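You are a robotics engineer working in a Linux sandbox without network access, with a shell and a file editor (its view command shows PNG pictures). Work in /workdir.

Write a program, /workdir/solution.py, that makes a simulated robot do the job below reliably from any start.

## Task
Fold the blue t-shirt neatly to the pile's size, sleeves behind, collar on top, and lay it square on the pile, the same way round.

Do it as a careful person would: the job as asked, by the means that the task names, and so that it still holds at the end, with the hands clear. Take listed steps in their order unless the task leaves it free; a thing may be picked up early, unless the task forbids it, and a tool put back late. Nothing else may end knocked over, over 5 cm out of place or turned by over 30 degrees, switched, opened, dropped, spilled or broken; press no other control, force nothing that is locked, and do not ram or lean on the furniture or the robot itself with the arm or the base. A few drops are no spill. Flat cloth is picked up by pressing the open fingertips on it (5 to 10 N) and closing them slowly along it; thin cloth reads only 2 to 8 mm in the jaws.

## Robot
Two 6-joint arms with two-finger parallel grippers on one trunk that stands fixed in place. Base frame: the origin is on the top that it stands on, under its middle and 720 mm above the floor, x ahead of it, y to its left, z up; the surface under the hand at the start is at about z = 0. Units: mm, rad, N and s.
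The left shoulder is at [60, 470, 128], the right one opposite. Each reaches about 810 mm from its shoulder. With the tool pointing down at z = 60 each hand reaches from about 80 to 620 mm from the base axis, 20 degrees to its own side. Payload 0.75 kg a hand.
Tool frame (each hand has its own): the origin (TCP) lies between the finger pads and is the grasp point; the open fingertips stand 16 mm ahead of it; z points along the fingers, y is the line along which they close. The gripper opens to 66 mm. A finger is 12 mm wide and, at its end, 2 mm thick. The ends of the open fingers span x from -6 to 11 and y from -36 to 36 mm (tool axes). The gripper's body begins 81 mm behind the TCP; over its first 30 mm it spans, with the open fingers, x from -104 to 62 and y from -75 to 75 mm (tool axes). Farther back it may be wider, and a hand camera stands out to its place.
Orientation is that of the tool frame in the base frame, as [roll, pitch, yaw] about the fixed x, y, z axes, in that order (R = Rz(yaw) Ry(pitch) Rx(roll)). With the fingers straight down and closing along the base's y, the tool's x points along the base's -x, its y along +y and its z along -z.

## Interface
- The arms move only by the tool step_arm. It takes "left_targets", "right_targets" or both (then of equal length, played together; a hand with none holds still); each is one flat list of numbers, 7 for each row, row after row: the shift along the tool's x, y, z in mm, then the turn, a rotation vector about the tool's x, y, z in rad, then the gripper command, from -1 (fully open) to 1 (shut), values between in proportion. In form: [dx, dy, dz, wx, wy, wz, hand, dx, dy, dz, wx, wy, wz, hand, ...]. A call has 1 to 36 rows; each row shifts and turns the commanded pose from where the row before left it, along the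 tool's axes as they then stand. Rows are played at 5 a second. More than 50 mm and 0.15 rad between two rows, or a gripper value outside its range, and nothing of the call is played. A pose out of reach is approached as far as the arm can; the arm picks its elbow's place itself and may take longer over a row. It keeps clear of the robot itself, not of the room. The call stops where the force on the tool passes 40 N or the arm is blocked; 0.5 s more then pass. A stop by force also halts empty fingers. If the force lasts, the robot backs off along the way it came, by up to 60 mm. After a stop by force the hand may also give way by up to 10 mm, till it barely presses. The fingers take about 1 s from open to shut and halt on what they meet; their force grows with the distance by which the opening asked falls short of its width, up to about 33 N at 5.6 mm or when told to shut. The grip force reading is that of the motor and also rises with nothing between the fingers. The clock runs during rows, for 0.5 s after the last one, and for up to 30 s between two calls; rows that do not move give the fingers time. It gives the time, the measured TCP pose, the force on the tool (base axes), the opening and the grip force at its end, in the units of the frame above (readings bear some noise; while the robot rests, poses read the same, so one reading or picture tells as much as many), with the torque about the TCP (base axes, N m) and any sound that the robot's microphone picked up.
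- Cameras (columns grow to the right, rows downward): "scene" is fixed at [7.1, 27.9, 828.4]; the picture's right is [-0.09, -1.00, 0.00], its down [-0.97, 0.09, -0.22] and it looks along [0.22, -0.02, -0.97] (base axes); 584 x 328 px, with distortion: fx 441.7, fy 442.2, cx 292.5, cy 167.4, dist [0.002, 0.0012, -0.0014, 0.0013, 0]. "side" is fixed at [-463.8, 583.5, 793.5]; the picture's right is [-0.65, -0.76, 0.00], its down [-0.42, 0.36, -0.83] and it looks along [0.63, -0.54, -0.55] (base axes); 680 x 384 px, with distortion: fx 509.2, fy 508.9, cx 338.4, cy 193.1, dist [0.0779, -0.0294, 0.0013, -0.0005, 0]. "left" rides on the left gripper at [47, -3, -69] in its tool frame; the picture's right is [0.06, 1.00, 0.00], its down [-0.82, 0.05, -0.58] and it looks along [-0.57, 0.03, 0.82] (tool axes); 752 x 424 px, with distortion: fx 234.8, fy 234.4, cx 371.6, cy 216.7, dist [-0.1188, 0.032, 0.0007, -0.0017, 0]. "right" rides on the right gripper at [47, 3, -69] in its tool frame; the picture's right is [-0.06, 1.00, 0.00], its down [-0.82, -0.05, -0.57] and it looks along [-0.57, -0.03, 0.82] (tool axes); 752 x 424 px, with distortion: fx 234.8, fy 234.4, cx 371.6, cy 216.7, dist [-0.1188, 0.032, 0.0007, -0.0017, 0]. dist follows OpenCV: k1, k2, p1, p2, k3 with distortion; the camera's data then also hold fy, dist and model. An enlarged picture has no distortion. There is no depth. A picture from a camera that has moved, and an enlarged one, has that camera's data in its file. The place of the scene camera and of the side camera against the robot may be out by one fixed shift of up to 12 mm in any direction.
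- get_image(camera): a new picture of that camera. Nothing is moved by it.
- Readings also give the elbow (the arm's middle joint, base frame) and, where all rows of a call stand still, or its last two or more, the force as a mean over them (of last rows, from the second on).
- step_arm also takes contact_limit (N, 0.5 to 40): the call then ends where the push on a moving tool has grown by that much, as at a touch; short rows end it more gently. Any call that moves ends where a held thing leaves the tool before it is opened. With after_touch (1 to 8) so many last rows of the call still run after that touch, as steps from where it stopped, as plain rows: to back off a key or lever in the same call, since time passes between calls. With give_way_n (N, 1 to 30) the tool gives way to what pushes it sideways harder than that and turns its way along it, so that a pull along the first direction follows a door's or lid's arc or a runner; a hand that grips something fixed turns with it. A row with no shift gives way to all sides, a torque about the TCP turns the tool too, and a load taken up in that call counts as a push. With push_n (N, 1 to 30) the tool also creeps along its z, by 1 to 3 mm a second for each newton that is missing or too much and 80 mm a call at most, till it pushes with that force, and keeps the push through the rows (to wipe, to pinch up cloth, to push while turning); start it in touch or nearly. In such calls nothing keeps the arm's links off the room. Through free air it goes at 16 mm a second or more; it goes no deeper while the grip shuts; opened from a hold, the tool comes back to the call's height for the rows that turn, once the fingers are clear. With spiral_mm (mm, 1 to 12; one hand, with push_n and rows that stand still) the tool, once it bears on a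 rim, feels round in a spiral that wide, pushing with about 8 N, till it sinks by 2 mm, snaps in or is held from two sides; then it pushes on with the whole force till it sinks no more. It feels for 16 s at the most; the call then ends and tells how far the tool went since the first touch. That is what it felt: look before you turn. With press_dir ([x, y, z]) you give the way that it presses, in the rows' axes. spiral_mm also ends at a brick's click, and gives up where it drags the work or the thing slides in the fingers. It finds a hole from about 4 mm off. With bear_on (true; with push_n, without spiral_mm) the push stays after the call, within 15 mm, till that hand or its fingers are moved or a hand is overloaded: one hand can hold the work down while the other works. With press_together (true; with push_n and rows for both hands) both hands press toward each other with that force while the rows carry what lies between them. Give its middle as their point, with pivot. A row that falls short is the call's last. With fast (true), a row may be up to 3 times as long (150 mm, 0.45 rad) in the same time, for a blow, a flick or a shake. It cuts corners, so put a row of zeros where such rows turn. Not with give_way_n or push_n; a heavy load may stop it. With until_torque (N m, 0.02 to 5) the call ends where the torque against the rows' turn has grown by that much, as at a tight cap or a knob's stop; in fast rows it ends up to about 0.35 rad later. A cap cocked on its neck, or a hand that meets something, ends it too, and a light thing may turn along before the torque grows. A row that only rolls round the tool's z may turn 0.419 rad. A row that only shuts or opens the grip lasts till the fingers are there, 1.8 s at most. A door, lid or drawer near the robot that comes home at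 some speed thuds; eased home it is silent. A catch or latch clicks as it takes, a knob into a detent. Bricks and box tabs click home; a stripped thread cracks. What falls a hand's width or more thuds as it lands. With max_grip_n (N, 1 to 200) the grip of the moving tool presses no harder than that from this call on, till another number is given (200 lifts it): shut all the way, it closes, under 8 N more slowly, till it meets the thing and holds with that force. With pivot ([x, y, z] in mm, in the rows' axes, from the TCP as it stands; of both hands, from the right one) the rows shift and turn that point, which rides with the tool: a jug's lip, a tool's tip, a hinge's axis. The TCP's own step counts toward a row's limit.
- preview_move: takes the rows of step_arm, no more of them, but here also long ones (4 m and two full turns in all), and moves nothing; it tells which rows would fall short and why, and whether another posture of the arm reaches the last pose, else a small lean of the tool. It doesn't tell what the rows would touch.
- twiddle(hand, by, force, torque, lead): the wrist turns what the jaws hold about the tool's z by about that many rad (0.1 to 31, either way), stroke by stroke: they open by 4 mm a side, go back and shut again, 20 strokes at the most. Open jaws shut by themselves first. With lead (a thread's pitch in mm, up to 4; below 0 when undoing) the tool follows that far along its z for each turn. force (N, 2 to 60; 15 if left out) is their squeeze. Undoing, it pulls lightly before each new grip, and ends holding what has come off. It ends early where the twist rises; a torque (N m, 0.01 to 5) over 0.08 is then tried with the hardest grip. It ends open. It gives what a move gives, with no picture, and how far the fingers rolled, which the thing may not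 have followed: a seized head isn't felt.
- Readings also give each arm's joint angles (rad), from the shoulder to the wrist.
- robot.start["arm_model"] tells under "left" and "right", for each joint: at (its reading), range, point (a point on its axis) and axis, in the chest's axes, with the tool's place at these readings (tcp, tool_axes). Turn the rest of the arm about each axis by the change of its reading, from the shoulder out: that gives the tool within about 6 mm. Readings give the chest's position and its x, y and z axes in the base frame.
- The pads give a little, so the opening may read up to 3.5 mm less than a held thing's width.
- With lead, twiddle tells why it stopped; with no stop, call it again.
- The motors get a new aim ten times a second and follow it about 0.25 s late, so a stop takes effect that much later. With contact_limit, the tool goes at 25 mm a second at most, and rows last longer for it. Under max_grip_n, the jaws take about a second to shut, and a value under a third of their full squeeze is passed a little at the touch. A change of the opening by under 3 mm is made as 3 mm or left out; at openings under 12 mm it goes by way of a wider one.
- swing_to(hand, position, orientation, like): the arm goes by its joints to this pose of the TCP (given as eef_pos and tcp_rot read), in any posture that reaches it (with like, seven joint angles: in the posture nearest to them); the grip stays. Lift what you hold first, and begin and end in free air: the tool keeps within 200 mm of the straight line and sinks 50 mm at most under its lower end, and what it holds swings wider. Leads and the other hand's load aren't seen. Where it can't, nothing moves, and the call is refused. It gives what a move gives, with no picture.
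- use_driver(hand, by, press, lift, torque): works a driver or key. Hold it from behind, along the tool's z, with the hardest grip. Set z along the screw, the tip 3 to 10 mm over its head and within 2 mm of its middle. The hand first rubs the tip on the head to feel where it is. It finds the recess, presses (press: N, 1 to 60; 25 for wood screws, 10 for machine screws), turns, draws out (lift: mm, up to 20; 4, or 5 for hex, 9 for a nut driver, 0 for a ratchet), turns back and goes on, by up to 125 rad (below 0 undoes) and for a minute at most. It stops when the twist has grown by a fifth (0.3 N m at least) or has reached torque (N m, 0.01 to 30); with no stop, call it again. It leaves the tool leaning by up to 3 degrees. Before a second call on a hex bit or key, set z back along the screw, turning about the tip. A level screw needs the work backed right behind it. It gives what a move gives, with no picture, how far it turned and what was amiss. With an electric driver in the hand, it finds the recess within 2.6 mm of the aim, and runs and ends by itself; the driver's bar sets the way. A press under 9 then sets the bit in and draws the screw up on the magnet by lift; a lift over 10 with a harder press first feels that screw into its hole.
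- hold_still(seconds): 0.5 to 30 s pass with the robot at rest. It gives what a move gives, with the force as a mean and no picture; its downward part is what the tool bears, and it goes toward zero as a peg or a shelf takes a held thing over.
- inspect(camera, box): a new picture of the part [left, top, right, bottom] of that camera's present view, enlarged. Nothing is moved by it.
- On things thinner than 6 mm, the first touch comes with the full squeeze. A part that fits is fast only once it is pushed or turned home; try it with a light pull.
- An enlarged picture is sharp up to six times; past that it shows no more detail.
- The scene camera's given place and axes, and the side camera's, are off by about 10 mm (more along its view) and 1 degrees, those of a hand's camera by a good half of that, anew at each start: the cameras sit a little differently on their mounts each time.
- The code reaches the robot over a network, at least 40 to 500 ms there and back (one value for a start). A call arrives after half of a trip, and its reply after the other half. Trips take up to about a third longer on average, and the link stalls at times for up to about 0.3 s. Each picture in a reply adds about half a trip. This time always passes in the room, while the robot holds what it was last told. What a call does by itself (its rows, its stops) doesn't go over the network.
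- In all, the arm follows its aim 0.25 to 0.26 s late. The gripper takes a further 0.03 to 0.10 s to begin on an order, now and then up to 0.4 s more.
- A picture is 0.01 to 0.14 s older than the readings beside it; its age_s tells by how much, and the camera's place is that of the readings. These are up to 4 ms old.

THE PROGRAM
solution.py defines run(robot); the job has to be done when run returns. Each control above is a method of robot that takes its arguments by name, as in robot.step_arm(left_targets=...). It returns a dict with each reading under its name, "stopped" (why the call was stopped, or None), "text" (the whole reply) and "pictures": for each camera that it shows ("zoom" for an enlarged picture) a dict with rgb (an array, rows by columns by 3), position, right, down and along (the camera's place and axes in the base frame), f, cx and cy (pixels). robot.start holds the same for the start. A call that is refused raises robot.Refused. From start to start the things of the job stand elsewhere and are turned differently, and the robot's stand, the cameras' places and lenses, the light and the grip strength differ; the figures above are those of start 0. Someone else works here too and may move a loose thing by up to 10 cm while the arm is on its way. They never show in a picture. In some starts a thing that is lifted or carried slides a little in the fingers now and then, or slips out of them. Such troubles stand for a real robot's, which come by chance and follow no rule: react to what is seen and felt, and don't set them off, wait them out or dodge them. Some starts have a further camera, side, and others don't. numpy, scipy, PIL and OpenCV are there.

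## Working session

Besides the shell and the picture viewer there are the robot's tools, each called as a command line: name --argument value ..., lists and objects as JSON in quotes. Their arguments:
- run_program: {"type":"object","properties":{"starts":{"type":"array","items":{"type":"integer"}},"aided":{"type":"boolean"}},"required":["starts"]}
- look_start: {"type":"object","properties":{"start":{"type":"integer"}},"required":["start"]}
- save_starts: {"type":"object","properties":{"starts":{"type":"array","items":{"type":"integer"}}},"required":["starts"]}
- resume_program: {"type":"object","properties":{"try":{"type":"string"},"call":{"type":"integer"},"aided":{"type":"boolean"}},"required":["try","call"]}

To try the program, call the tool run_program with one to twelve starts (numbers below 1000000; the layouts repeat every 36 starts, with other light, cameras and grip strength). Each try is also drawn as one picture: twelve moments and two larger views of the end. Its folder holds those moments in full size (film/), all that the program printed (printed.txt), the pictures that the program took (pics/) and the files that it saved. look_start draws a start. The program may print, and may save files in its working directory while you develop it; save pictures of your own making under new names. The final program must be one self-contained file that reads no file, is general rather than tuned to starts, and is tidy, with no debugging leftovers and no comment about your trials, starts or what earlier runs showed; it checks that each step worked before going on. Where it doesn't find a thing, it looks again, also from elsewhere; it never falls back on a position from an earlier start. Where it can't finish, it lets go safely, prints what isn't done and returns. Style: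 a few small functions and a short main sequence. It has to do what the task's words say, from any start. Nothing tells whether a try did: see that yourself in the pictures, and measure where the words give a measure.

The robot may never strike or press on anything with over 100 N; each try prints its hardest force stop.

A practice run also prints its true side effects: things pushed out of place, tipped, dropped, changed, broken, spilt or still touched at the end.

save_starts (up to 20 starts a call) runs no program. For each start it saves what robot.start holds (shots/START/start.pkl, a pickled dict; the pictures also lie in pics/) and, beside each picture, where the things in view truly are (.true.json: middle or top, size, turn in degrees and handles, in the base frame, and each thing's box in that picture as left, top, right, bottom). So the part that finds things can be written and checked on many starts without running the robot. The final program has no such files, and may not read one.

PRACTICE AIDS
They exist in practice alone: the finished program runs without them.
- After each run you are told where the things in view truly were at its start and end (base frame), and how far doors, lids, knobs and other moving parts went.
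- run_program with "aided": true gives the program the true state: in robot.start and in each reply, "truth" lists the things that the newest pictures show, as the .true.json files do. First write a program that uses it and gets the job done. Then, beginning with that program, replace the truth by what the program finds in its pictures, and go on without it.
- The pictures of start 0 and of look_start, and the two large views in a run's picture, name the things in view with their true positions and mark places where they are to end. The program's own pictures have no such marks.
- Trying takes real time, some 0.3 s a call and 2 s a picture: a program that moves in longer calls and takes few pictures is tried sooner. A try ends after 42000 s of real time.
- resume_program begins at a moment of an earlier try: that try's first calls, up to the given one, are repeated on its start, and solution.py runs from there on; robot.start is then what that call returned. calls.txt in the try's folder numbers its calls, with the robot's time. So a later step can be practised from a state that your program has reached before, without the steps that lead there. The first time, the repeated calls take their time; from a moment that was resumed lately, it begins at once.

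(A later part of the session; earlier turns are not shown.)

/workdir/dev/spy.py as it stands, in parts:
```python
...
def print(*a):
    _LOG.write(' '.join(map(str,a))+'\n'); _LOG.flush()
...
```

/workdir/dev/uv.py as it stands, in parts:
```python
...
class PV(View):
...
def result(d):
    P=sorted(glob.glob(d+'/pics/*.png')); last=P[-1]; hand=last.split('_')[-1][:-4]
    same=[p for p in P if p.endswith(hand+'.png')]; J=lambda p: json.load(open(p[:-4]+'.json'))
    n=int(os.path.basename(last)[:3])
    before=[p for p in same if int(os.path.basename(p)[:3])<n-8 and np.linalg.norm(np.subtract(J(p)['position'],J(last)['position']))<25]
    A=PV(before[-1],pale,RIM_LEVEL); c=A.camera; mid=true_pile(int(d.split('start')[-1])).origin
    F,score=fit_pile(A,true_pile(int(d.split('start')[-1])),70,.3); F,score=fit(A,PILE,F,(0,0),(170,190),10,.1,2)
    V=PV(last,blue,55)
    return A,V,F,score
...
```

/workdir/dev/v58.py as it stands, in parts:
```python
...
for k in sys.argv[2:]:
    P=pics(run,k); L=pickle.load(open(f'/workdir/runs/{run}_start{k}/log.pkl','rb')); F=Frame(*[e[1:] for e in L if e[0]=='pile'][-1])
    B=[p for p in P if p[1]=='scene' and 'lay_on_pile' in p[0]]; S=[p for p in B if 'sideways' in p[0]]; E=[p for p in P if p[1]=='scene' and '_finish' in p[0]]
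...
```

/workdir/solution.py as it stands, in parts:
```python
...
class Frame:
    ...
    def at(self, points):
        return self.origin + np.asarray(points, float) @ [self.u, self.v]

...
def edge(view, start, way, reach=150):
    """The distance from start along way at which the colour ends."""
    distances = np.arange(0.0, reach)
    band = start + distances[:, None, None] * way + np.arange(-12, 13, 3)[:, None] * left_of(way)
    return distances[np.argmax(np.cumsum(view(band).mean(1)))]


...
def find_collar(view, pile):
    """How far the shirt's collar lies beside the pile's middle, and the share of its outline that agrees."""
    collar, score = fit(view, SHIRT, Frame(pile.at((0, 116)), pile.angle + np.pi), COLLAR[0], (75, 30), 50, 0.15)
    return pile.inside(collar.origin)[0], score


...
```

View /workdir/view/a.png

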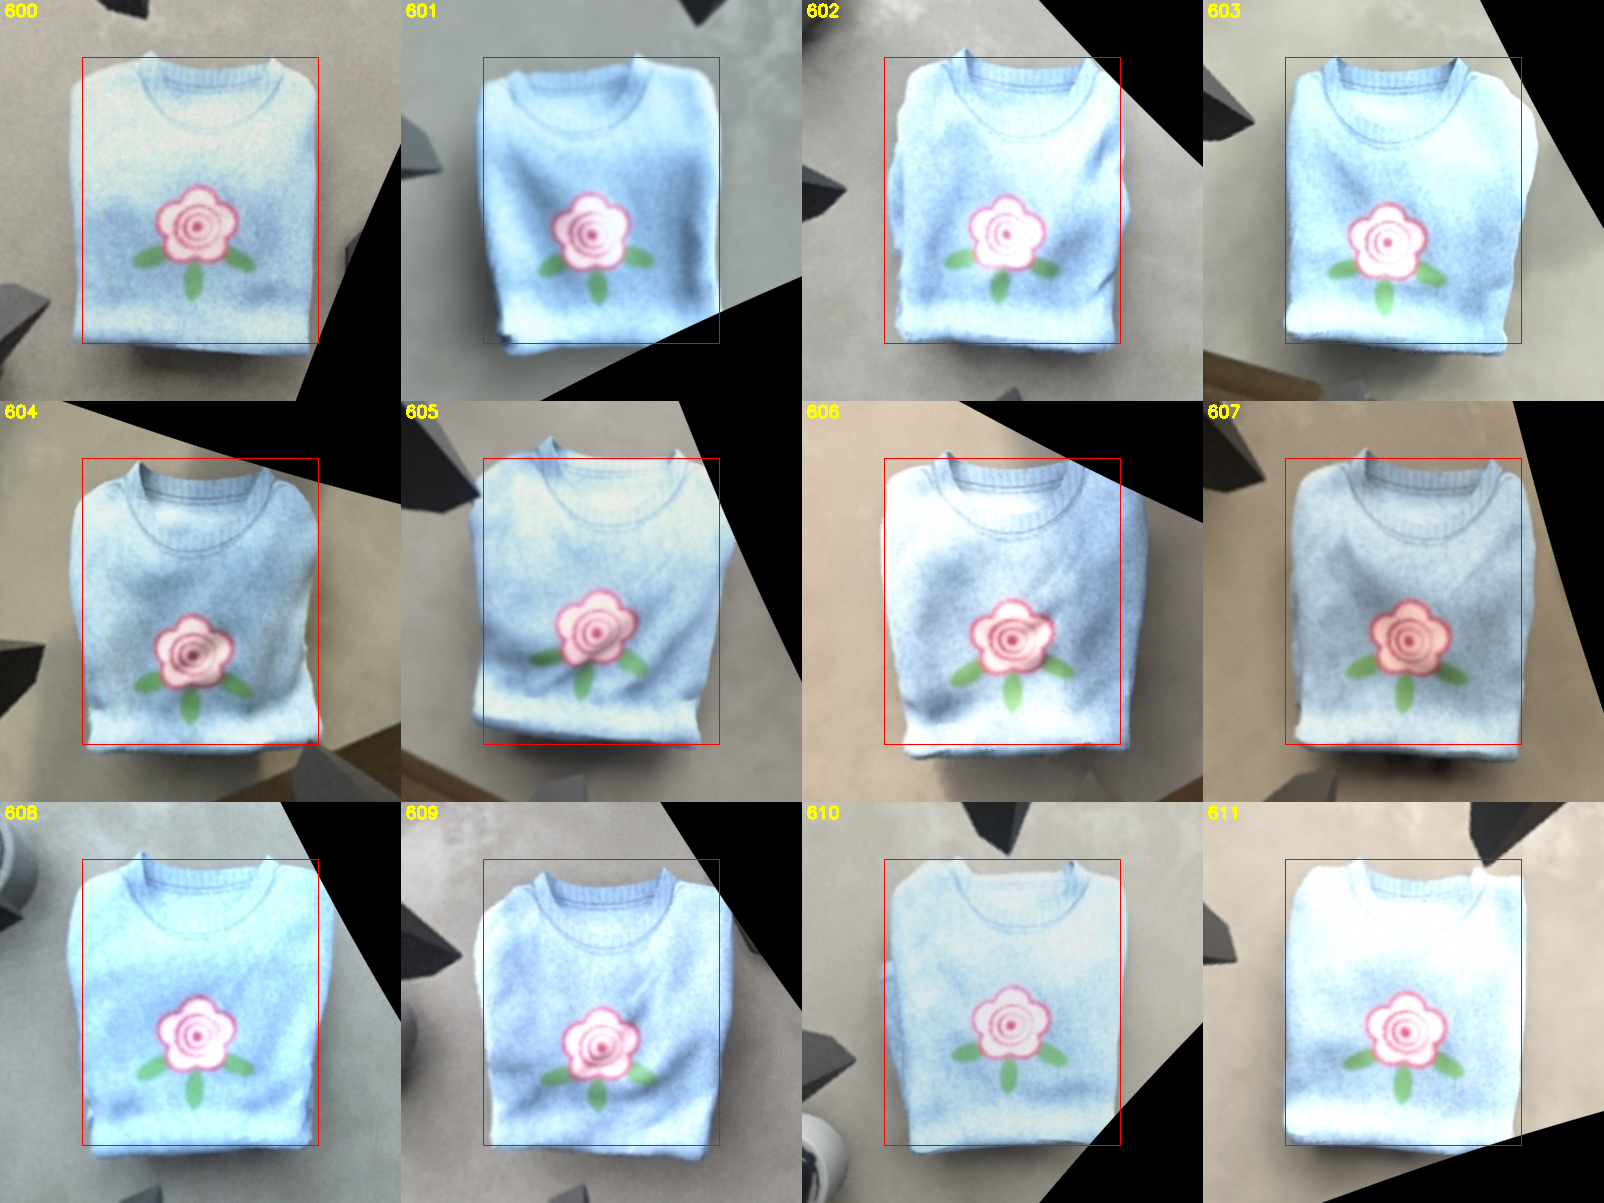

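```bash
cd /workdir/dev; cat > ug.py <<'E'
from uv import *
for a in sys.argv[1:]:
    run,k=a.split(':'); d=f'/workdir/runs/{run}_start{k}'; A,V,F,s=result(d); V=PV(sorted(glob.glob(d+'/pics/*.png'))[-1],blue_or_glare,55)
    E=np.array([[edge(V,F.at((0,v)),s*F.u) for s in(-1,1)] for v in(-85,-40,0,40,60,78)]); print(a,E.sum(1),E.max(0),find_collar(V,F))
E
python3 ug.py 061:608 061:606 061:607; cmp core_v24.py ../solution.py && echo pure
```

```text
061:608 [177. 185. 198. 209. 208. 205.] [104. 105.] (np.float64(8.0), 0.9111763834953308)
061:606 [178. 193. 205. 211. 210. 204.] [ 96. 115.] (np.float64(4.294876057203948), 0.8726159930229187)
061:607 [174. 185. 192. 192. 190. 186.] [ 89. 104.] (np.float64(24.16992292656192), 0.911941409111023)
pure
```

run_program --starts '[648,649,650,651,652,653,654,655,656,657,658,659]'

```text
start 648: the program ran to its end; ended at 209 s after 124 calls; force stops 0; side effects: none; picture: runs/062_start648/film.png
truly, at the start (base frame, mm): blue t-shirt middle [229.0, 65.0, 25.0], its own corners (two of the hem, then the upper outer ends) [[196.0, 89.0, 2.0], [222.0, 31.0, 39.0], [220.0, -44.0, 18.0], [208.0, 180.0, 1.0]], the middle of its top edge [329.0, -20.0, 5.0], 23% lying open; folded t-shirt middle [280.0, -223.0, 31.0], turned -78.0 degrees; folded t-shirt middle [290.0, -211.0, 10.0], turned -81.0 degrees
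truly, at the end (base frame, mm): blue t-shirt middle [267.0, -222.0, 56.0], its own corners (two of the hem, then the upper outer ends) [[323.0, -166.0, 45.0], [322.0, -234.0, 45.0], [311.0, -173.0, 63.0], [333.0, -224.0, 49.0]], the middle of its top edge [390.0, -211.0, 43.0], 30% lying open; folded t-shirt middle [280.0, -223.0, 31.0], turned -78.0 degrees; folded t-shirt middle [290.0, -211.0, 10.0], turned -81.0 degrees

start 649: the program ran to its end; ended at 196 s after 124 calls; force stops 0; side effects: none; picture: runs/062_start649/film.png
truly, at the start (base frame, mm): blue t-shirt middle [262.0, 71.0, 25.0], its own corners (two of the hem, then the upper outer ends) [[223.0, 80.0, 2.0], [270.0, 37.0, 39.0], [299.0, -32.0, 18.0], [197.0, 168.0, 1.0]], the middle of its top edge [388.0, 35.0, 5.0], 22% lying open; folded t-shirt middle [221.0, -251.0, 31.0], turned -65.0 degrees; folded t-shirt middle [229.0, -245.0, 10.0], turned -68.0 degrees
truly, at the end (base frame, mm): blue t-shirt middle [212.0, -257.0, 59.0], its own corners (two of the hem, then the upper outer ends) [[271.0, -187.0, 47.0], [287.0, -309.0, 54.0], [269.0, -199.0, 60.0], [279.0, -252.0, 44.0]], the middle of its top edge [314.0, -201.0, 43.0], 27% lying open; folded t-shirt middle [221.0, -251.0, 31.0], turned -65.0 degrees; folded t-shirt middle [229.0, -245.0, 10.0], turned -68.0 degrees

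start 650: the program ran to its end; ended at 233 s after 124 calls; force stops 0; side effects: none; picture: runs/062_start650/film.png
truly, at the start (base frame, mm): blue t-shirt middle [245.0, 20.0, 25.0], its own corners (two of the hem, then the upper outer ends) [[205.0, 24.0, 2.0], [257.0, -13.0, 39.0], [294.0, -79.0, 18.0], [169.0, 108.0, 1.0]], the middle of its top edge [375.0, -3.0, 5.0], 22% lying open; folded t-shirt middle [219.0, -260.0, 31.0], turned -80.0 degrees; folded t-shirt middle [230.0, -248.0, 10.0], turned -83.0 degrees
truly, at the end (base frame, mm): blue t-shirt middle [206.0, -259.0, 55.0], its own corners (two of the hem, then the upper outer ends) [[262.0, -201.0, 50.0], [278.0, -290.0, 52.0], [263.0, -227.0, 62.0], [273.0, -251.0, 43.0]], the middle of its top edge [329.0, -245.0, 43.0], 31% lying open; folded t-shirt middle [219.0, -260.0, 31.0], turned -80.0 degrees; folded t-shirt middle [230.0, -248.0, 10.0], turned -83.0 degrees

start 651: the program ran to its end; ended at 230 s after 127 calls; force stops 0; side effects: none; picture: runs/062_start651/film.png
truly, at the start (base frame, mm): blue t-shirt middle [216.0, 14.0, 25.0], its own corners (two of the hem, then the upper outer ends) [[185.0, 40.0, 2.0], [207.0, -20.0, 39.0], [200.0, -94.0, 18.0], [203.0, 130.0, 1.0]], the middle of its top edge [310.0, -77.0, 5.0], 22% lying open; folded t-shirt middle [188.0, -274.0, 31.0], turned -100.0 degrees; folded t-shirt middle [198.0, -277.0, 10.0], turned -103.0 degrees
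truly, at the end (base frame, mm): blue t-shirt middle [177.0, -274.0, 57.0], its own corners (two of the hem, then the upper outer ends) [[251.0, -238.0, 49.0], [213.0, -345.0, 48.0], [249.0, -260.0, 59.0], [229.0, -307.0, 44.0]], the middle of its top edge [301.0, -298.0, 42.0], 30% lying open; folded t-shirt middle [188.0, -274.0, 31.0], turned -100.0 degrees; folded t-shirt middle [198.0, -277.0, 10.0], turned -103.0 degrees

start 652: the program ran to its end; ended at 220 s after 124 calls; force stops 0; side effects: none; picture: runs/062_start652/film.png
truly, at the start (base frame, mm): blue t-shirt middle [202.0, -61.0, 25.0], its own corners (two of the hem, then the upper outer ends) [[240.0, -75.0, 2.0], [199.0, -27.0, 39.0], [178.0, 46.0, 18.0], [255.0, -166.0, 1.0]], the middle of its top edge [82.0, -9.0, 5.0], 22% lying open; folded t-shirt middle [163.0, 210.0, 31.0], turned 91.0 degrees; folded t-shirt middle [153.0, 206.0, 10.0], turned 88.0 degrees
truly, at the end (base frame, mm): blue t-shirt middle [173.0, 212.0, 57.0], its own corners (two of the hem, then the upper outer ends) [[94.0, 180.0, 48.0], [123.0, 239.0, 51.0], [106.0, 215.0, 42.0], [109.0, 247.0, 55.0]], the middle of its top edge [46.0, 218.0, 42.0], 30% lying open; folded t-shirt middle [163.0, 210.0, 31.0], turned 91.0 degrees; folded t-shirt middle [153.0, 206.0, 10.0], turned 88.0 degrees

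start 653: the program ran to its end; ended at 210 s after 125 calls; force stops 0; side effects: none; picture: runs/062_start653/film.png
truly, at the start (base frame, mm): blue t-shirt middle [161.0, -160.0, 25.0], its own corners (two of the hem, then the upper outer ends) [[201.0, -168.0, 2.0], [153.0, -126.0, 39.0], [122.0, -58.0, 18.0], [229.0, -255.0, 1.0]], the middle of its top edge [34.0, -127.0, 5.0], 23% lying open; folded t-shirt middle [140.0, 219.0, 31.0], turned 62.0 degrees
truly, at the end (base frame, mm): blue t-shirt middle [145.0, 210.0, 55.0], its own corners (two of the hem, then the upper outer ends) [[65.0, 194.0, 49.0], [117.0, 286.0, 46.0], [90.0, 224.0, 42.0], [108.0, 258.0, 54.0]], the middle of its top edge [28.0, 263.0, 40.0], 31% lying open; folded t-shirt middle [140.0, 219.0, 31.0], turned 62.0 degrees; folded t-shirt middle [132.0, 216.0, 10.0], turned 59.0 degrees

start 654: the program ran to its end; ended at 204 s after 124 calls; force stops 0; side effects: none; picture: runs/062_start654/film.png
truly, at the start (base frame, mm): blue t-shirt middle [249.0, 71.0, 25.0], its own corners (two of the hem, then the upper outer ends) [[211.0, 84.0, 2.0], [254.0, 37.0, 38.0], [274.0, -36.0, 18.0], [194.0, 174.0, 1.0]], the middle of its top edge [371.0, 23.0, 5.0], 23% lying open; folded t-shirt middle [192.0, -247.0, 31.0], turned -81.0 degrees; folded t-shirt middle [203.0, -236.0, 10.0], turned -84.0 degrees
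truly, at the end (base frame, mm): blue t-shirt middle [178.0, -246.0, 59.0], its own corners (two of the hem, then the upper outer ends) [[245.0, -197.0, 46.0], [211.0, -258.0, 44.0], [228.0, -194.0, 66.0], [225.0, -266.0, 43.0]], the middle of its top edge [298.0, -207.0, 43.0], 28% lying open; folded t-shirt middle [192.0, -247.0, 31.0], turned -81.0 degrees; folded t-shirt middle [203.0, -236.0, 10.0], turned -84.0 degrees

start 655: the program ran to its end; ended at 198 s after 127 calls; force stops 0; side effects: none; picture: runs/062_start655/film.png
truly, at the start (base frame, mm): blue t-shirt middle [247.0, 34.0, 25.0], its own corners (two of the hem, then the upper outer ends) [[206.0, 35.0, 2.0], [260.0, 2.0, 39.0], [302.0, -60.0, 18.0], [164.0, 117.0, 1.0]], the middle of its top edge [377.0, 22.0, 5.0], 22% lying open; folded t-shirt middle [250.0, -295.0, 31.0], turned -67.0 degrees; folded t-shirt middle [257.0, -288.0, 10.0], turned -69.0 degrees
truly, at the end (base frame, mm): blue t-shirt middle [238.0, -303.0, 58.0], its own corners (two of the hem, then the upper outer ends) [[276.0, -246.0, 51.0], [304.0, -298.0, 49.0], [285.0, -240.0, 59.0], [273.0, -273.0, 57.0]], the middle of its top edge [343.0, -246.0, 43.0], 27% lying open; folded t-shirt middle [250.0, -295.0, 31.0], turned -67.0 degrees; folded t-shirt middle [257.0, -288.0, 10.0], turned -69.0 degrees

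start 656: the program ran to its end; ended at 200 s after 124 calls; force stops 0; side effects: none; picture: runs/062_start656/film.png
truly, at the start (base frame, mm): blue t-shirt middle [259.0, 81.0, 25.0], its own corners (two of the hem, then the upper outer ends) [[220.0, 91.0, 2.0], [266.0, 47.0, 39.0], [295.0, -22.0, 18.0], [195.0, 179.0, 1.0]], the middle of its top edge [385.0, 43.0, 5.0], 23% lying open; folded t-shirt middle [223.0, -260.0, 31.0], turned -60.0 degrees; folded t-shirt middle [229.0, -255.0, 10.0], turned -62.0 degrees
truly, at the end (base frame, mm): blue t-shirt middle [212.0, -266.0, 59.0], its own corners (two of the hem, then the upper outer ends) [[242.0, -221.0, 47.0], [275.0, -251.0, 55.0], [250.0, -201.0, 73.0], [249.0, -203.0, 53.0]], the middle of its top edge [325.0, -208.0, 43.0], 29% lying open; folded t-shirt middle [223.0, -260.0, 31.0], turned -60.0 degrees; folded t-shirt middle [229.0, -255.0, 10.0], turned -62.0 degrees

start 657: the program ran to its end; ended at 218 s after 125 calls; force stops 0; side effects: none; picture: runs/062_start657/film.png
truly, at the start (base frame, mm): blue t-shirt middle [189.0, -71.0, 25.0], its own corners (two of the hem, then the upper outer ends) [[225.0, -91.0, 2.0], [192.0, -36.0, 39.0], [183.0, 38.0, 18.0], [225.0, -182.0, 1.0]], the middle of its top edge [79.0, -1.0, 5.0], 23% lying open; folded t-shirt middle [170.0, 185.0, 31.0], turned 89.0 degrees; folded t-shirt middle [160.0, 183.0, 10.0], turned 87.0 degrees
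truly, at the end (base frame, mm): blue t-shirt middle [183.0, 187.0, 56.0], its own corners (two of the hem, then the upper outer ends) [[106.0, 117.0, 44.0], [126.0, 237.0, 45.0], [104.0, 196.0, 45.0], [158.0, 208.0, 66.0]], the middle of its top edge [60.0, 175.0, 44.0], 30% lying open; folded t-shirt middle [170.0, 185.0, 31.0], turned 89.0 degrees; folded t-shirt middle [160.0, 183.0, 10.0], turned 87.0 degrees

start 658: the program ran to its end; ended at 210 s after 124 calls; force stops 0; side effects: none; picture: runs/062_start658/film.png
truly, at the start (base frame, mm): blue t-shirt middle [193.0, -71.0, 25.0], its own corners (two of the hem, then the upper outer ends) [[223.0, -99.0, 2.0], [204.0, -38.0, 39.0], [212.0, 36.0, 18.0], [203.0, -188.0, 1.0]], the middle of its top edge [102.0, 23.0, 5.0], 23% lying open; folded t-shirt middle [231.0, 267.0, 31.0], turned 85.0 degrees; folded t-shirt middle [221.0, 268.0, 10.0], turned 82.0 degrees
truly, at the end (base frame, mm): blue t-shirt middle [245.0, 271.0, 58.0], its own corners (two of the hem, then the upper outer ends) [[183.0, 229.0, 51.0], [191.0, 317.0, 46.0], [178.0, 260.0, 52.0], [199.0, 290.0, 61.0]], the middle of its top edge [128.0, 295.0, 43.0], 29% lying open; folded t-shirt middle [231.0, 267.0, 31.0], turned 85.0 degrees; folded t-shirt middle [221.0, 268.0, 10.0], turned 82.0 degrees

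start 659: the program ran to its end; ended at 183 s after 124 calls; force stops 0; side effects: none; picture: runs/062_start659/film.png
truly, at the start (base frame, mm): blue t-shirt middle [199.0, -123.0, 25.0], its own corners (two of the hem, then the upper outer ends) [[228.0, -151.0, 2.0], [210.0, -90.0, 39.0], [221.0, -16.0, 18.0], [205.0, -240.0, 1.0]], the middle of its top edge [110.0, -26.0, 5.0], 23% lying open
truly, at the end (base frame, mm): blue t-shirt middle [140.0, 238.0, 56.0], its own corners (two of the hem, then the upper outer ends) [[89.0, 158.0, 52.0], [76.0, 234.0, 49.0], [81.0, 211.0, 50.0], [78.0, 218.0, 68.0]], the middle of its top edge [37.0, 169.0, 43.0], 31% lying open; folded t-shirt middle [127.0, 233.0, 31.0], turned 117.0 degrees; folded t-shirt middle [121.0, 228.0, 10.0], turned 115.0 degrees
```

```bash
cd /workdir/dev; cmp core_v24.py ../solution.py && echo pure; timeout 500 python3 cs.py 062; python3 uv.py 062
```

```text
pure
A L 0 062 648 strip  81  89 (0.77) packet  84 111 (0.72) collar at -11 fold  94  87 turn  -5 | off strip  -4 packet -13
A L 1 062 649 strip  71  94 (0.80) packet  87 103 (0.86) collar at  -1 fold  83  89 turn  -2 | off strip -11 packet  -8
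A L 2 062 650 strip  85  85 (0.84) packet 107  86 (0.82) collar at   3 fold  84  94 turn   2 | off strip   0 packet  10
A L 3 062 651 strip  70  91 (0.88) packet  99  88 (0.83) collar at  13 fold  86  89 turn   0 | off strip -10 packet   5
A L 6 062 654 strip  75  97 (0.90) packet  73 103 (0.88) collar at -22 fold  83  91 turn   2 | off strip -11 packet -15
A L 7 062 655 strip  72  87 (0.89) packet  75  93 (0.88) collar at  -1 fold  75  88 turn   2 | off strip  -7 packet  -9
A L 8 062 656 strip  86  82 (0.94) packet  92  87 (0.87) collar at  10 fold  92  87 turn  -2 | off strip   2 packet   2
B L 4 062 652 strip  84 111 (0.79) packet 101  93 (0.93) collar at  12 fold  98  90 turn  -5 | off strip -13 packet   3
B L 5 062 653 strip  87  80 (0.90) packet  91  89 (0.91) collar at  -4 fold  92  82 turn   5 | off strip   3 packet   1
B L 9 062 657 strip  95  87 (0.89) packet  78 102 (0.91) collar at -10 fold  87  94 turn   2 | off strip   4 packet -12
B L10 062 658 strip  91  87 (0.91) packet 101  87 (0.87) collar at  18 fold  90  95 turn  -8 | off strip   1 packet   6
B L11 062 659 strip  94 101 (0.84) packet  87 115 (0.80) collar at -10 fold  88  87 turn   2 | off strip  -3 packet -13
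062 648 A fit 0.69 widths [181 189 192 196 197 196] extent [101 100] 201 ends [120 111] 231 
062 649 A fit 0.66 widths [172 181 186 193 193 188] extent [ 90 104] 194 ends [117 109] 226 
062 650 A fit 0.69 widths [178 185 192 203 198 189] extent [109  94] 203 ends [118 113] 231 
062 651 A fit 0.69 widths [175 184 191 192 190 187] extent [ 93 103] 196 ends [119 114] 233 
062 652 B fit 0.63 widths [188 189 189 195 197 192] extent [ 98 108] 206 ends [121 115] 236 
062 653 B fit 0.56 widths [174 183 188 183 182 180] extent [100  91] 191 ends [105 118] 223 
062 654 A fit 0.75 widths [174 175 178 179 178 175] extent [96 91] 187 ends [122 111] 233 
062 655 A fit 0.66 widths [163 163 171 176 170 167] extent [82 94] 176 ends [118 108] 226 
062 656 A fit 0.73 widths [179 184 188 183 181 179] extent [93 98] 191 ends [118 111] 229 
062 657 B fit 0.72 widths [181 185 195 207 197 165] extent [102 105] 207 ends [121 106] 227 
062 658 B fit 0.73 widths [185 188 193 196 193 185] extent [ 90 107] 197 ends [120 105] 225 
062 659 B fit 0.68 widths [175 186 195 206 206 200] extent [100 106] 206 ends [122 109] 231 
```

View /workdir/view/a.png

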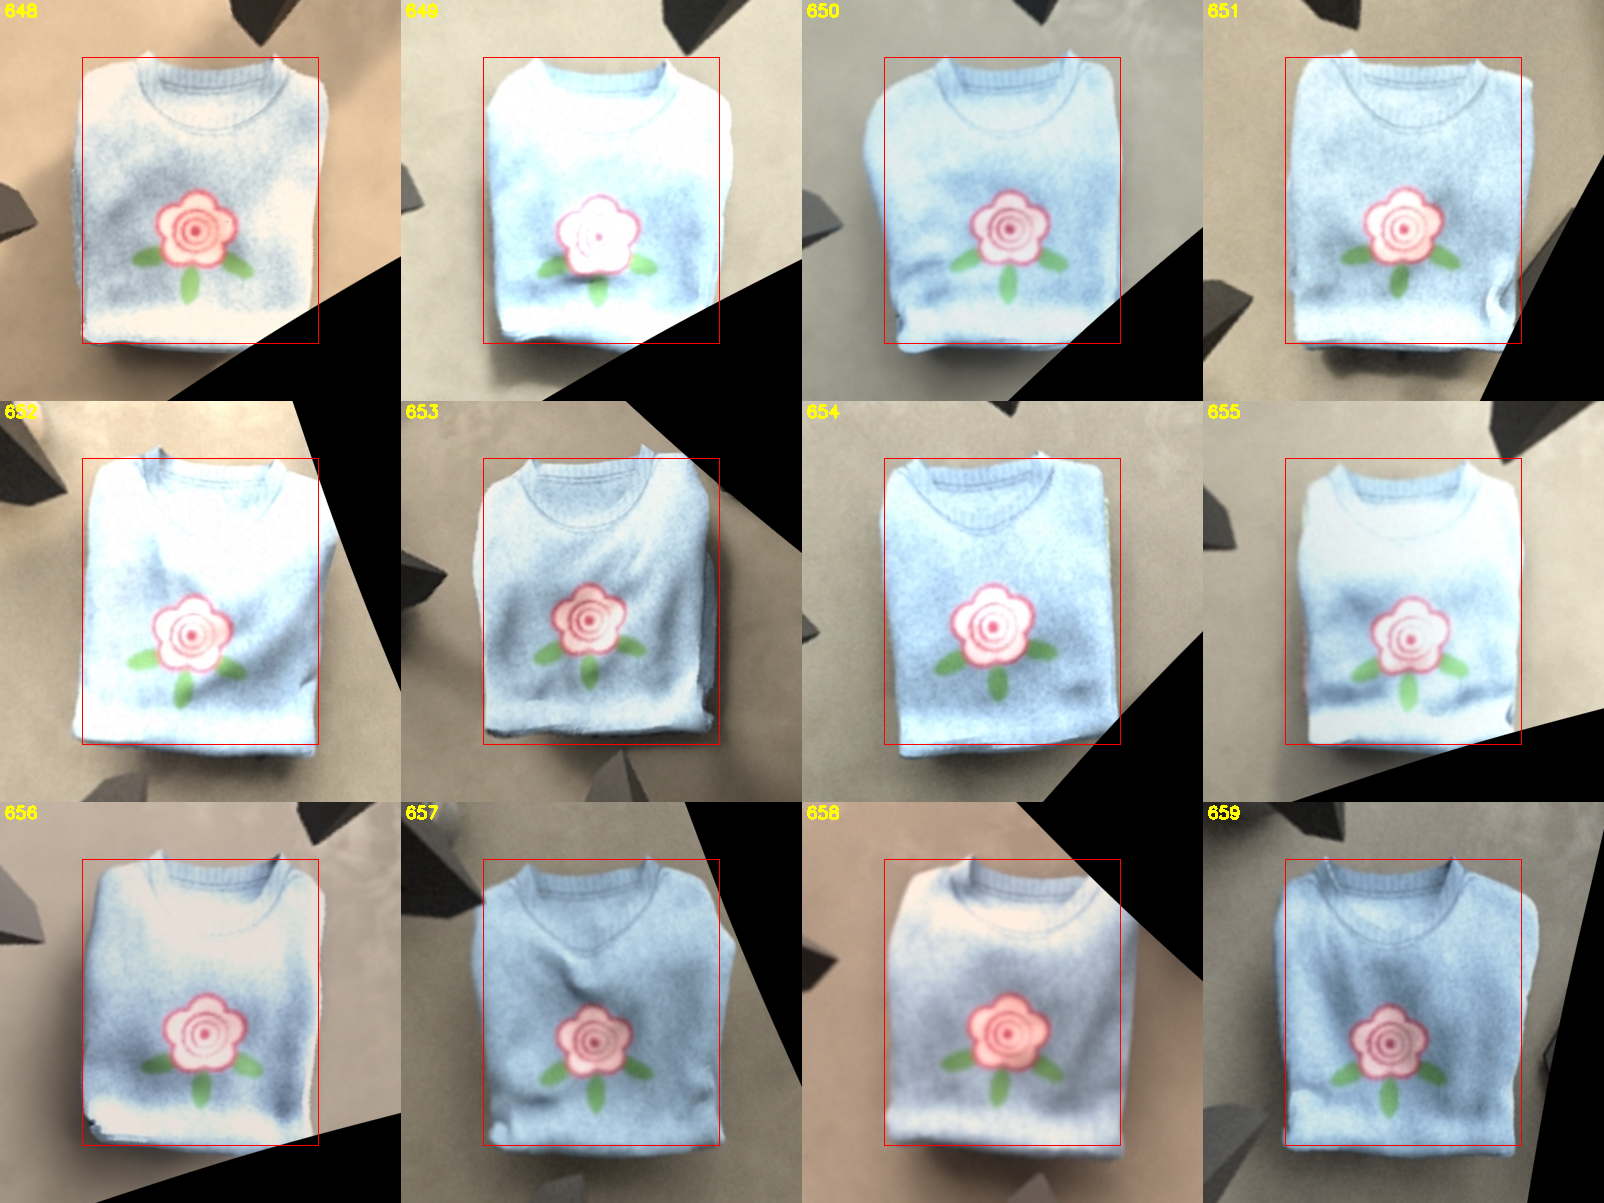

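```bash
cd /workdir; cmp dev/core_v24.py solution.py && echo pure
```

```text
pure
```

run_program --starts '[660,661,662,663,664,665,666,667,668,669,670,671]'

```text
start 660: the program ran to its end; ended at 197 s after 124 calls; force stops 0; side effects: none; picture: runs/063_start660/film.png
truly, at the start (base frame, mm): blue t-shirt middle [253.0, 76.0, 25.0], its own corners (two of the hem, then the upper outer ends) [[213.0, 73.0, 2.0], [270.0, 45.0, 39.0], [318.0, -13.0, 18.0], [164.0, 151.0, 1.0]], the middle of its top edge [385.0, 76.0, 5.0], 23% lying open; folded t-shirt middle [144.0, -208.0, 31.0], turned -112.0 degrees; folded t-shirt middle [153.0, -204.0, 10.0], turned -115.0 degrees
truly, at the end (base frame, mm): blue t-shirt middle [130.0, -202.0, 57.0], its own corners (two of the hem, then the upper outer ends) [[212.0, -203.0, 45.0], [162.0, -257.0, 43.0], [205.0, -208.0, 59.0], [164.0, -254.0, 46.0]], the middle of its top edge [246.0, -242.0, 43.0], 29% lying open; folded t-shirt middle [144.0, -208.0, 31.0], turned -112.0 degrees; folded t-shirt middle [153.0, -204.0, 10.0], turned -115.0 degrees

start 661: the program ran to its end; ended at 223 s after 126 calls; force stops 0; side effects: none; picture: runs/063_start661/film.png
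truly, at the start (base frame, mm): blue t-shirt middle [146.0, 108.0, 25.0], its own corners (two of the hem, then the upper outer ends) [[107.0, 117.0, 2.0], [154.0, 74.0, 39.0], [183.0, 5.0, 18.0], [80.0, 205.0, 1.0]], the middle of its top edge [272.0, 72.0, 5.0], 23% lying open; folded t-shirt middle [201.0, -182.0, 31.0], turned -57.0 degrees; folded t-shirt middle [206.0, -177.0, 10.0], turned -60.0 degrees
truly, at the end (base frame, mm): blue t-shirt middle [190.0, -188.0, 57.0], its own corners (two of the hem, then the upper outer ends) [[222.0, -110.0, 46.0], [264.0, -183.0, 59.0], [231.0, -135.0, 61.0], [241.0, -180.0, 52.0]], the middle of its top edge [301.0, -129.0, 43.0], 31% lying open; folded t-shirt middle [201.0, -182.0, 31.0], turned -57.0 degrees; folded t-shirt middle [206.0, -177.0, 10.0], turned -60.0 degrees

start 662: the program ran to its end; ended at 180 s after 124 calls; force stops 0; side effects: none; picture: runs/063_start662/film.png
truly, at the start (base frame, mm): blue t-shirt middle [200.0, 67.0, 25.0], its own corners (two of the hem, then the upper outer ends) [[171.0, 96.0, 2.0], [188.0, 34.0, 38.0], [176.0, -40.0, 18.0], [196.0, 184.0, 1.0]], the middle of its top edge [287.0, -31.0, 5.0], 22% lying open; folded t-shirt middle [169.0, -223.0, 31.0], turned -71.0 degrees; folded t-shirt middle [178.0, -213.0, 10.0], turned -73.0 degrees
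truly, at the end (base frame, mm): blue t-shirt middle [156.0, -223.0, 57.0], its own corners (two of the hem, then the upper outer ends) [[211.0, -146.0, 46.0], [223.0, -232.0, 48.0], [219.0, -174.0, 57.0], [201.0, -188.0, 43.0]], the middle of its top edge [269.0, -174.0, 43.0], 29% lying open; folded t-shirt middle [169.0, -223.0, 31.0], turned -71.0 degrees; folded t-shirt middle [178.0, -213.0, 10.0], turned -73.0 degrees

start 663: the program ran to its end; ended at 208 s after 133 calls; force stops 0; side effects: none; picture: runs/063_start663/film.png
truly, at the start (base frame, mm): blue t-shirt middle [254.0, 67.0, 25.0], its own corners (two of the hem, then the upper outer ends) [[213.0, 66.0, 2.0], [269.0, 36.0, 39.0], [315.0, -24.0, 18.0], [167.0, 145.0, 1.0]], the middle of its top edge [385.0, 62.0, 5.0], 22% lying open; folded t-shirt middle [186.0, -252.0, 31.0], turned -91.0 degrees; folded t-shirt middle [196.0, -251.0, 10.0], turned -94.0 degrees
truly, at the end (base frame, mm): blue t-shirt middle [182.0, -243.0, 57.0], its own corners (two of the hem, then the upper outer ends) [[260.0, -201.0, 45.0], [235.0, -276.0, 60.0], [242.0, -198.0, 67.0], [226.0, -233.0, 48.0]], the middle of its top edge [305.0, -241.0, 37.0], 29% lying open; folded t-shirt middle [186.0, -252.0, 31.0], turned -91.0 degrees; folded t-shirt middle [196.0, -251.0, 10.0], turned -94.0 degrees

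start 664: the program ran to its end; ended at 209 s after 127 calls; force stops 0; side effects: none; picture: runs/063_start664/film.png
truly, at the start (base frame, mm): blue t-shirt middle [158.0, 108.0, 25.0], its own corners (two of the hem, then the upper outer ends) [[118.0, 107.0, 2.0], [174.0, 77.0, 39.0], [218.0, 16.0, 18.0], [73.0, 187.0, 1.0]], the middle of its top edge [289.0, 101.0, 5.0], 22% lying open; folded t-shirt middle [221.0, -233.0, 31.0], turned -109.0 degrees; folded t-shirt middle [230.0, -231.0, 10.0], turned -111.0 degrees
truly, at the end (base frame, mm): blue t-shirt middle [206.0, -220.0, 57.0], its own corners (two of the hem, then the upper outer ends) [[283.0, -209.0, 47.0], [237.0, -257.0, 44.0], [271.0, -199.0, 64.0], [252.0, -269.0, 43.0]], the middle of its top edge [325.0, -264.0, 43.0], 29% lying open; folded t-shirt middle [221.0, -233.0, 31.0], turned -109.0 degrees; folded t-shirt middle [230.0, -231.0, 10.0], turned -111.0 degrees

start 665: the program ran to its end; ended at 194 s after 124 calls; force stops 0; side effects: none; picture: runs/063_start665/film.png
truly, at the start (base frame, mm): blue t-shirt middle [286.0, 87.0, 25.0], its own corners (two of the hem, then the upper outer ends) [[247.0, 97.0, 2.0], [293.0, 53.0, 39.0], [322.0, -16.0, 18.0], [221.0, 185.0, 1.0]], the middle of its top edge [412.0, 50.0, 5.0], 23% lying open; folded t-shirt middle [220.0, -252.0, 31.0], turned -56.0 degrees; folded t-shirt middle [225.0, -247.0, 10.0], turned -59.0 degrees
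truly, at the end (base frame, mm): blue t-shirt middle [212.0, -267.0, 58.0], its own corners (two of the hem, then the upper outer ends) [[267.0, -199.0, 52.0], [268.0, -268.0, 45.0], [273.0, -228.0, 61.0], [252.0, -266.0, 51.0]], the middle of its top edge [313.0, -198.0, 43.0], 29% lying open; folded t-shirt middle [219.0, -253.0, 31.0], turned -56.0 degrees; folded t-shirt middle [225.0, -247.0, 10.0], turned -59.0 degrees

start 666: the program ran to its end; ended at 181 s after 123 calls; force stops 0; side effects: none; picture: runs/063_start666/film.png
truly, at the start (base frame, mm): blue t-shirt middle [160.0, -99.0, 25.0], its own corners (two of the hem, then the upper outer ends) [[193.0, -123.0, 2.0], [167.0, -65.0, 39.0], [168.0, 10.0, 18.0], [181.0, -214.0, 1.0]], the middle of its top edge [60.0, -15.0, 5.0], 23% lying open; folded t-shirt middle [213.0, 203.0, 31.0], turned 118.0 degrees; folded t-shirt middle [207.0, 199.0, 10.0], turned 115.0 degrees
truly, at the end (base frame, mm): blue t-shirt middle [221.0, 203.0, 57.0], its own corners (two of the hem, then the upper outer ends) [[178.0, 136.0, 45.0], [157.0, 221.0, 49.0], [154.0, 168.0, 43.0], [150.0, 199.0, 55.0]], the middle of its top edge [119.0, 128.0, 41.0], 31% lying open; folded t-shirt middle [213.0, 203.0, 31.0], turned 118.0 degrees; folded t-shirt middle [207.0, 199.0, 10.0], turned 115.0 degrees

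start 667: the program ran to its end; ended at 211 s after 124 calls; force stops 0; side effects: none; picture: runs/063_start667/film.png
truly, at the start (base frame, mm): blue t-shirt middle [223.0, 117.0, 25.0], its own corners (two of the hem, then the upper outer ends) [[183.0, 114.0, 2.0], [240.0, 86.0, 39.0], [287.0, 28.0, 18.0], [134.0, 192.0, 1.0]], the middle of its top edge [355.0, 116.0, 5.0], 23% lying open; folded t-shirt middle [188.0, -237.0, 31.0], turned -117.0 degrees; folded t-shirt middle [197.0, -233.0, 10.0], turned -120.0 degrees
truly, at the end (base frame, mm): blue t-shirt middle [177.0, -224.0, 57.0], its own corners (two of the hem, then the upper outer ends) [[255.0, -226.0, 46.0], [209.0, -287.0, 55.0], [251.0, -222.0, 62.0], [226.0, -280.0, 45.0]], the middle of its top edge [292.0, -276.0, 43.0], 29% lying open; folded t-shirt middle [188.0, -237.0, 31.0], turned -117.0 degrees; folded t-shirt middle [197.0, -233.0, 10.0], turned -120.0 degrees

start 668: the program ran to its end; ended at 193 s after 124 calls; force stops 0; side effects: none; picture: runs/063_start668/film.png
truly, at the start (base frame, mm): blue t-shirt middle [230.0, -15.0, 25.0], its own corners (two of the hem, then the upper outer ends) [[266.0, -33.0, 2.0], [231.0, 20.0, 39.0], [221.0, 94.0, 18.0], [269.0, -125.0, 1.0]], the middle of its top edge [117.0, 52.0, 5.0], 23% lying open; folded t-shirt middle [230.0, 285.0, 31.0], turned 103.0 degrees; folded t-shirt middle [220.0, 273.0, 10.0], turned 101.0 degrees
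truly, at the end (base frame, mm): blue t-shirt middle [246.0, 293.0, 57.0], its own corners (two of the hem, then the upper outer ends) [[189.0, 225.0, 51.0], [183.0, 306.0, 56.0], [187.0, 280.0, 43.0], [169.0, 290.0, 61.0]], the middle of its top edge [131.0, 263.0, 43.0], 29% lying open; folded t-shirt middle [230.0, 285.0, 31.0], turned 103.0 degrees; folded t-shirt middle [220.0, 273.0, 10.0], turned 101.0 degrees

start 669: the program ran to its end; ended at 190 s after 124 calls; force stops 0; side effects: none; picture: runs/063_start669/film.png
truly, at the start (base frame, mm): blue t-shirt middle [230.0, 61.0, 25.0], its own corners (two of the hem, then the upper outer ends) [[199.0, 87.0, 2.0], [221.0, 27.0, 39.0], [215.0, -47.0, 18.0], [216.0, 177.0, 1.0]], the middle of its top edge [325.0, -30.0, 5.0], 23% lying open; folded t-shirt middle [244.0, -243.0, 31.0], turned -115.0 degrees; folded t-shirt middle [253.0, -239.0, 10.0], turned -118.0 degrees
truly, at the end (base frame, mm): blue t-shirt middle [235.0, -235.0, 56.0], its own corners (two of the hem, then the upper outer ends) [[299.0, -242.0, 45.0], [262.0, -299.0, 57.0], [308.0, -231.0, 60.0], [290.0, -280.0, 43.0]], the middle of its top edge [347.0, -295.0, 42.0], 31% lying open; folded t-shirt middle [244.0, -243.0, 31.0], turned -115.0 degrees; folded t-shirt middle [253.0, -239.0, 10.0], turned -118.0 degrees

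start 670: the program ran to its end; ended at 225 s after 124 calls; force stops 0; side effects: none; picture: runs/063_start670/film.png
truly, at the start (base frame, mm): blue t-shirt middle [285.0, 8.0, 25.0], its own corners (two of the hem, then the upper outer ends) [[245.0, 18.0, 2.0], [291.0, -27.0, 39.0], [317.0, -97.0, 18.0], [223.0, 107.0, 1.0]], the middle of its top edge [409.0, -34.0, 5.0], 23% lying open; folded t-shirt middle [179.0, -224.0, 31.0], turned -77.0 degrees; folded t-shirt middle [190.0, -212.0, 10.0], turned -80.0 degrees
truly, at the end (base frame, mm): blue t-shirt middle [168.0, -226.0, 58.0], its own corners (two of the hem, then the upper outer ends) [[212.0, -185.0, 54.0], [245.0, -245.0, 46.0], [219.0, -171.0, 67.0], [206.0, -216.0, 42.0]], the middle of its top edge [295.0, -204.0, 42.0], 29% lying open; folded t-shirt middle [179.0, -224.0, 31.0], turned -77.0 degrees; folded t-shirt middle [190.0, -212.0, 10.0], turned -80.0 degrees

start 671: the program ran to its end; ended at 203 s after 124 calls; force stops 0; side effects: none; picture: runs/063_start671/film.png
truly, at the start (base frame, mm): blue t-shirt middle [205.0, 48.0, 25.0], its own corners (two of the hem, then the upper outer ends) [[167.0, 62.0, 2.0], [208.0, 14.0, 39.0], [229.0, -59.0, 18.0], [152.0, 152.0, 1.0]], the middle of its top edge [326.0, -3.0, 5.0], 22% lying open; folded t-shirt middle [71.0, -211.0, 31.0], turned -106.0 degrees
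truly, at the end (base frame, mm): blue t-shirt middle [57.0, -200.0, 56.0], its own corners (two of the hem, then the upper outer ends) [[135.0, -183.0, 50.0], [105.0, -257.0, 65.0], [124.0, -200.0, 63.0], [123.0, -227.0, 44.0]], the middle of its top edge [175.0, -230.0, 46.0], 29% lying open; folded t-shirt middle [71.0, -210.0, 31.0], turned -106.0 degrees; folded t-shirt middle [81.0, -210.0, 10.0], turned -109.0 degrees
```

```bash
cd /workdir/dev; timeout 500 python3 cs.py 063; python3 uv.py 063
```

```text
A L12 063 660 strip  80  97 (0.73) packet  94 100 (0.88) collar at  -2 fold  86  90 turn   2 | off strip  -8 packet  -2
A L13 063 661 strip  76 105 (0.63) packet  93 100 (0.88) collar at   0 fold  90  88 turn  -5 | off strip -14 packet  -3
A L14 063 662 strip  65  92 (0.86) packet  77 100 (0.87) collar at  -8 fold  87  81 turn   0 | off strip -13 packet -11
A L15 063 663 strip  69  89 (0.92) packet  89  95 (0.76) collar at -10 fold  93  76 turn   2 | off strip -10 packet  -2
A L16 063 664 strip  80  86 (0.88) packet  95  79 (0.83) collar at   1 fold  74  86 turn   0 | off strip  -3 packet   7
A L17 063 665 strip  84  88 (0.91) packet  78  97 (0.85) collar at   0 fold  81  91 turn  -5 | off strip  -2 packet  -9
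A L19 063 667 strip  79  97 (0.91) packet  92  94 (0.91) collar at  -5 fold  94  85 turn  -2 | off strip  -9 packet  -1
A L21 063 669 strip  84  79 (0.91) packet 113  80 (0.88) collar at  11 fold  91  85 turn   2 | off strip   2 packet  16
A L22 063 670 strip 100  87 (0.89) packet  99  84 (0.90) collar at  12 fold  93  93 turn  -2 | off strip   6 packet   7
A L23 063 671 strip  87  88 (0.88) packet  97  88 (0.90) collar at  -7 fold  96  89 turn   2 | off strip   0 packet   4
B L18 063 666 strip  90  82 (0.93) packet 104  89 (0.86) collar at   3 fold  71  91 turn   5 | off strip   4 packet   7
B L20 063 668 strip  85  73 (0.91) packet 107  97 (0.90) collar at   4 fold  83  94 turn   5 | off strip   6 packet   4
063 660 A fit 0.69 widths [176 184 189 195 196 195] extent [97 99] 196 ends [125 111] 236 
063 661 A fit 0.68 widths [178 188 198 203 194 194] extent [102 102] 204 ends [121 116] 237 
063 662 A fit 0.73 widths [168 174 182 187 179 177] extent [97 93] 190 ends [121 111] 232 
063 663 A fit 0.71 widths [169 173 181 188 187 184] extent [102  86] 188 ends [112 113] 225 
063 664 A fit 0.61 widths [160 176 174 178 175 174] extent [96 86] 182 ends [122 107] 229 
063 665 A fit 0.60 widths [172 177 184 184 179 173] extent [ 83 102] 185 ends [117 104] 221 
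063 666 B fit 0.63 widths [162 182 190 196 196 191] extent [104  93] 197 ends [116 116] 232 
063 667 A fit 0.59 widths [179 181 185 191 188 187] extent [100  91] 191 ends [126 110] 236 
063 668 B fit 0.73 widths [177 188 198 204 206 204] extent [104 102] 206 ends [129 111] 240 
063 669 A fit 0.67 widths [176 188 192 195 195 194] extent [102  94] 196 ends [120 113] 233 
063 670 A fit 0.70 widths [186 186 187 189 187 181] extent [93 98] 191 ends [119 119] 238 
063 671 A fit 0.71 widths [185 187 193 191 188 185] extent [106  89] 195 ends [124 106] 230 
```

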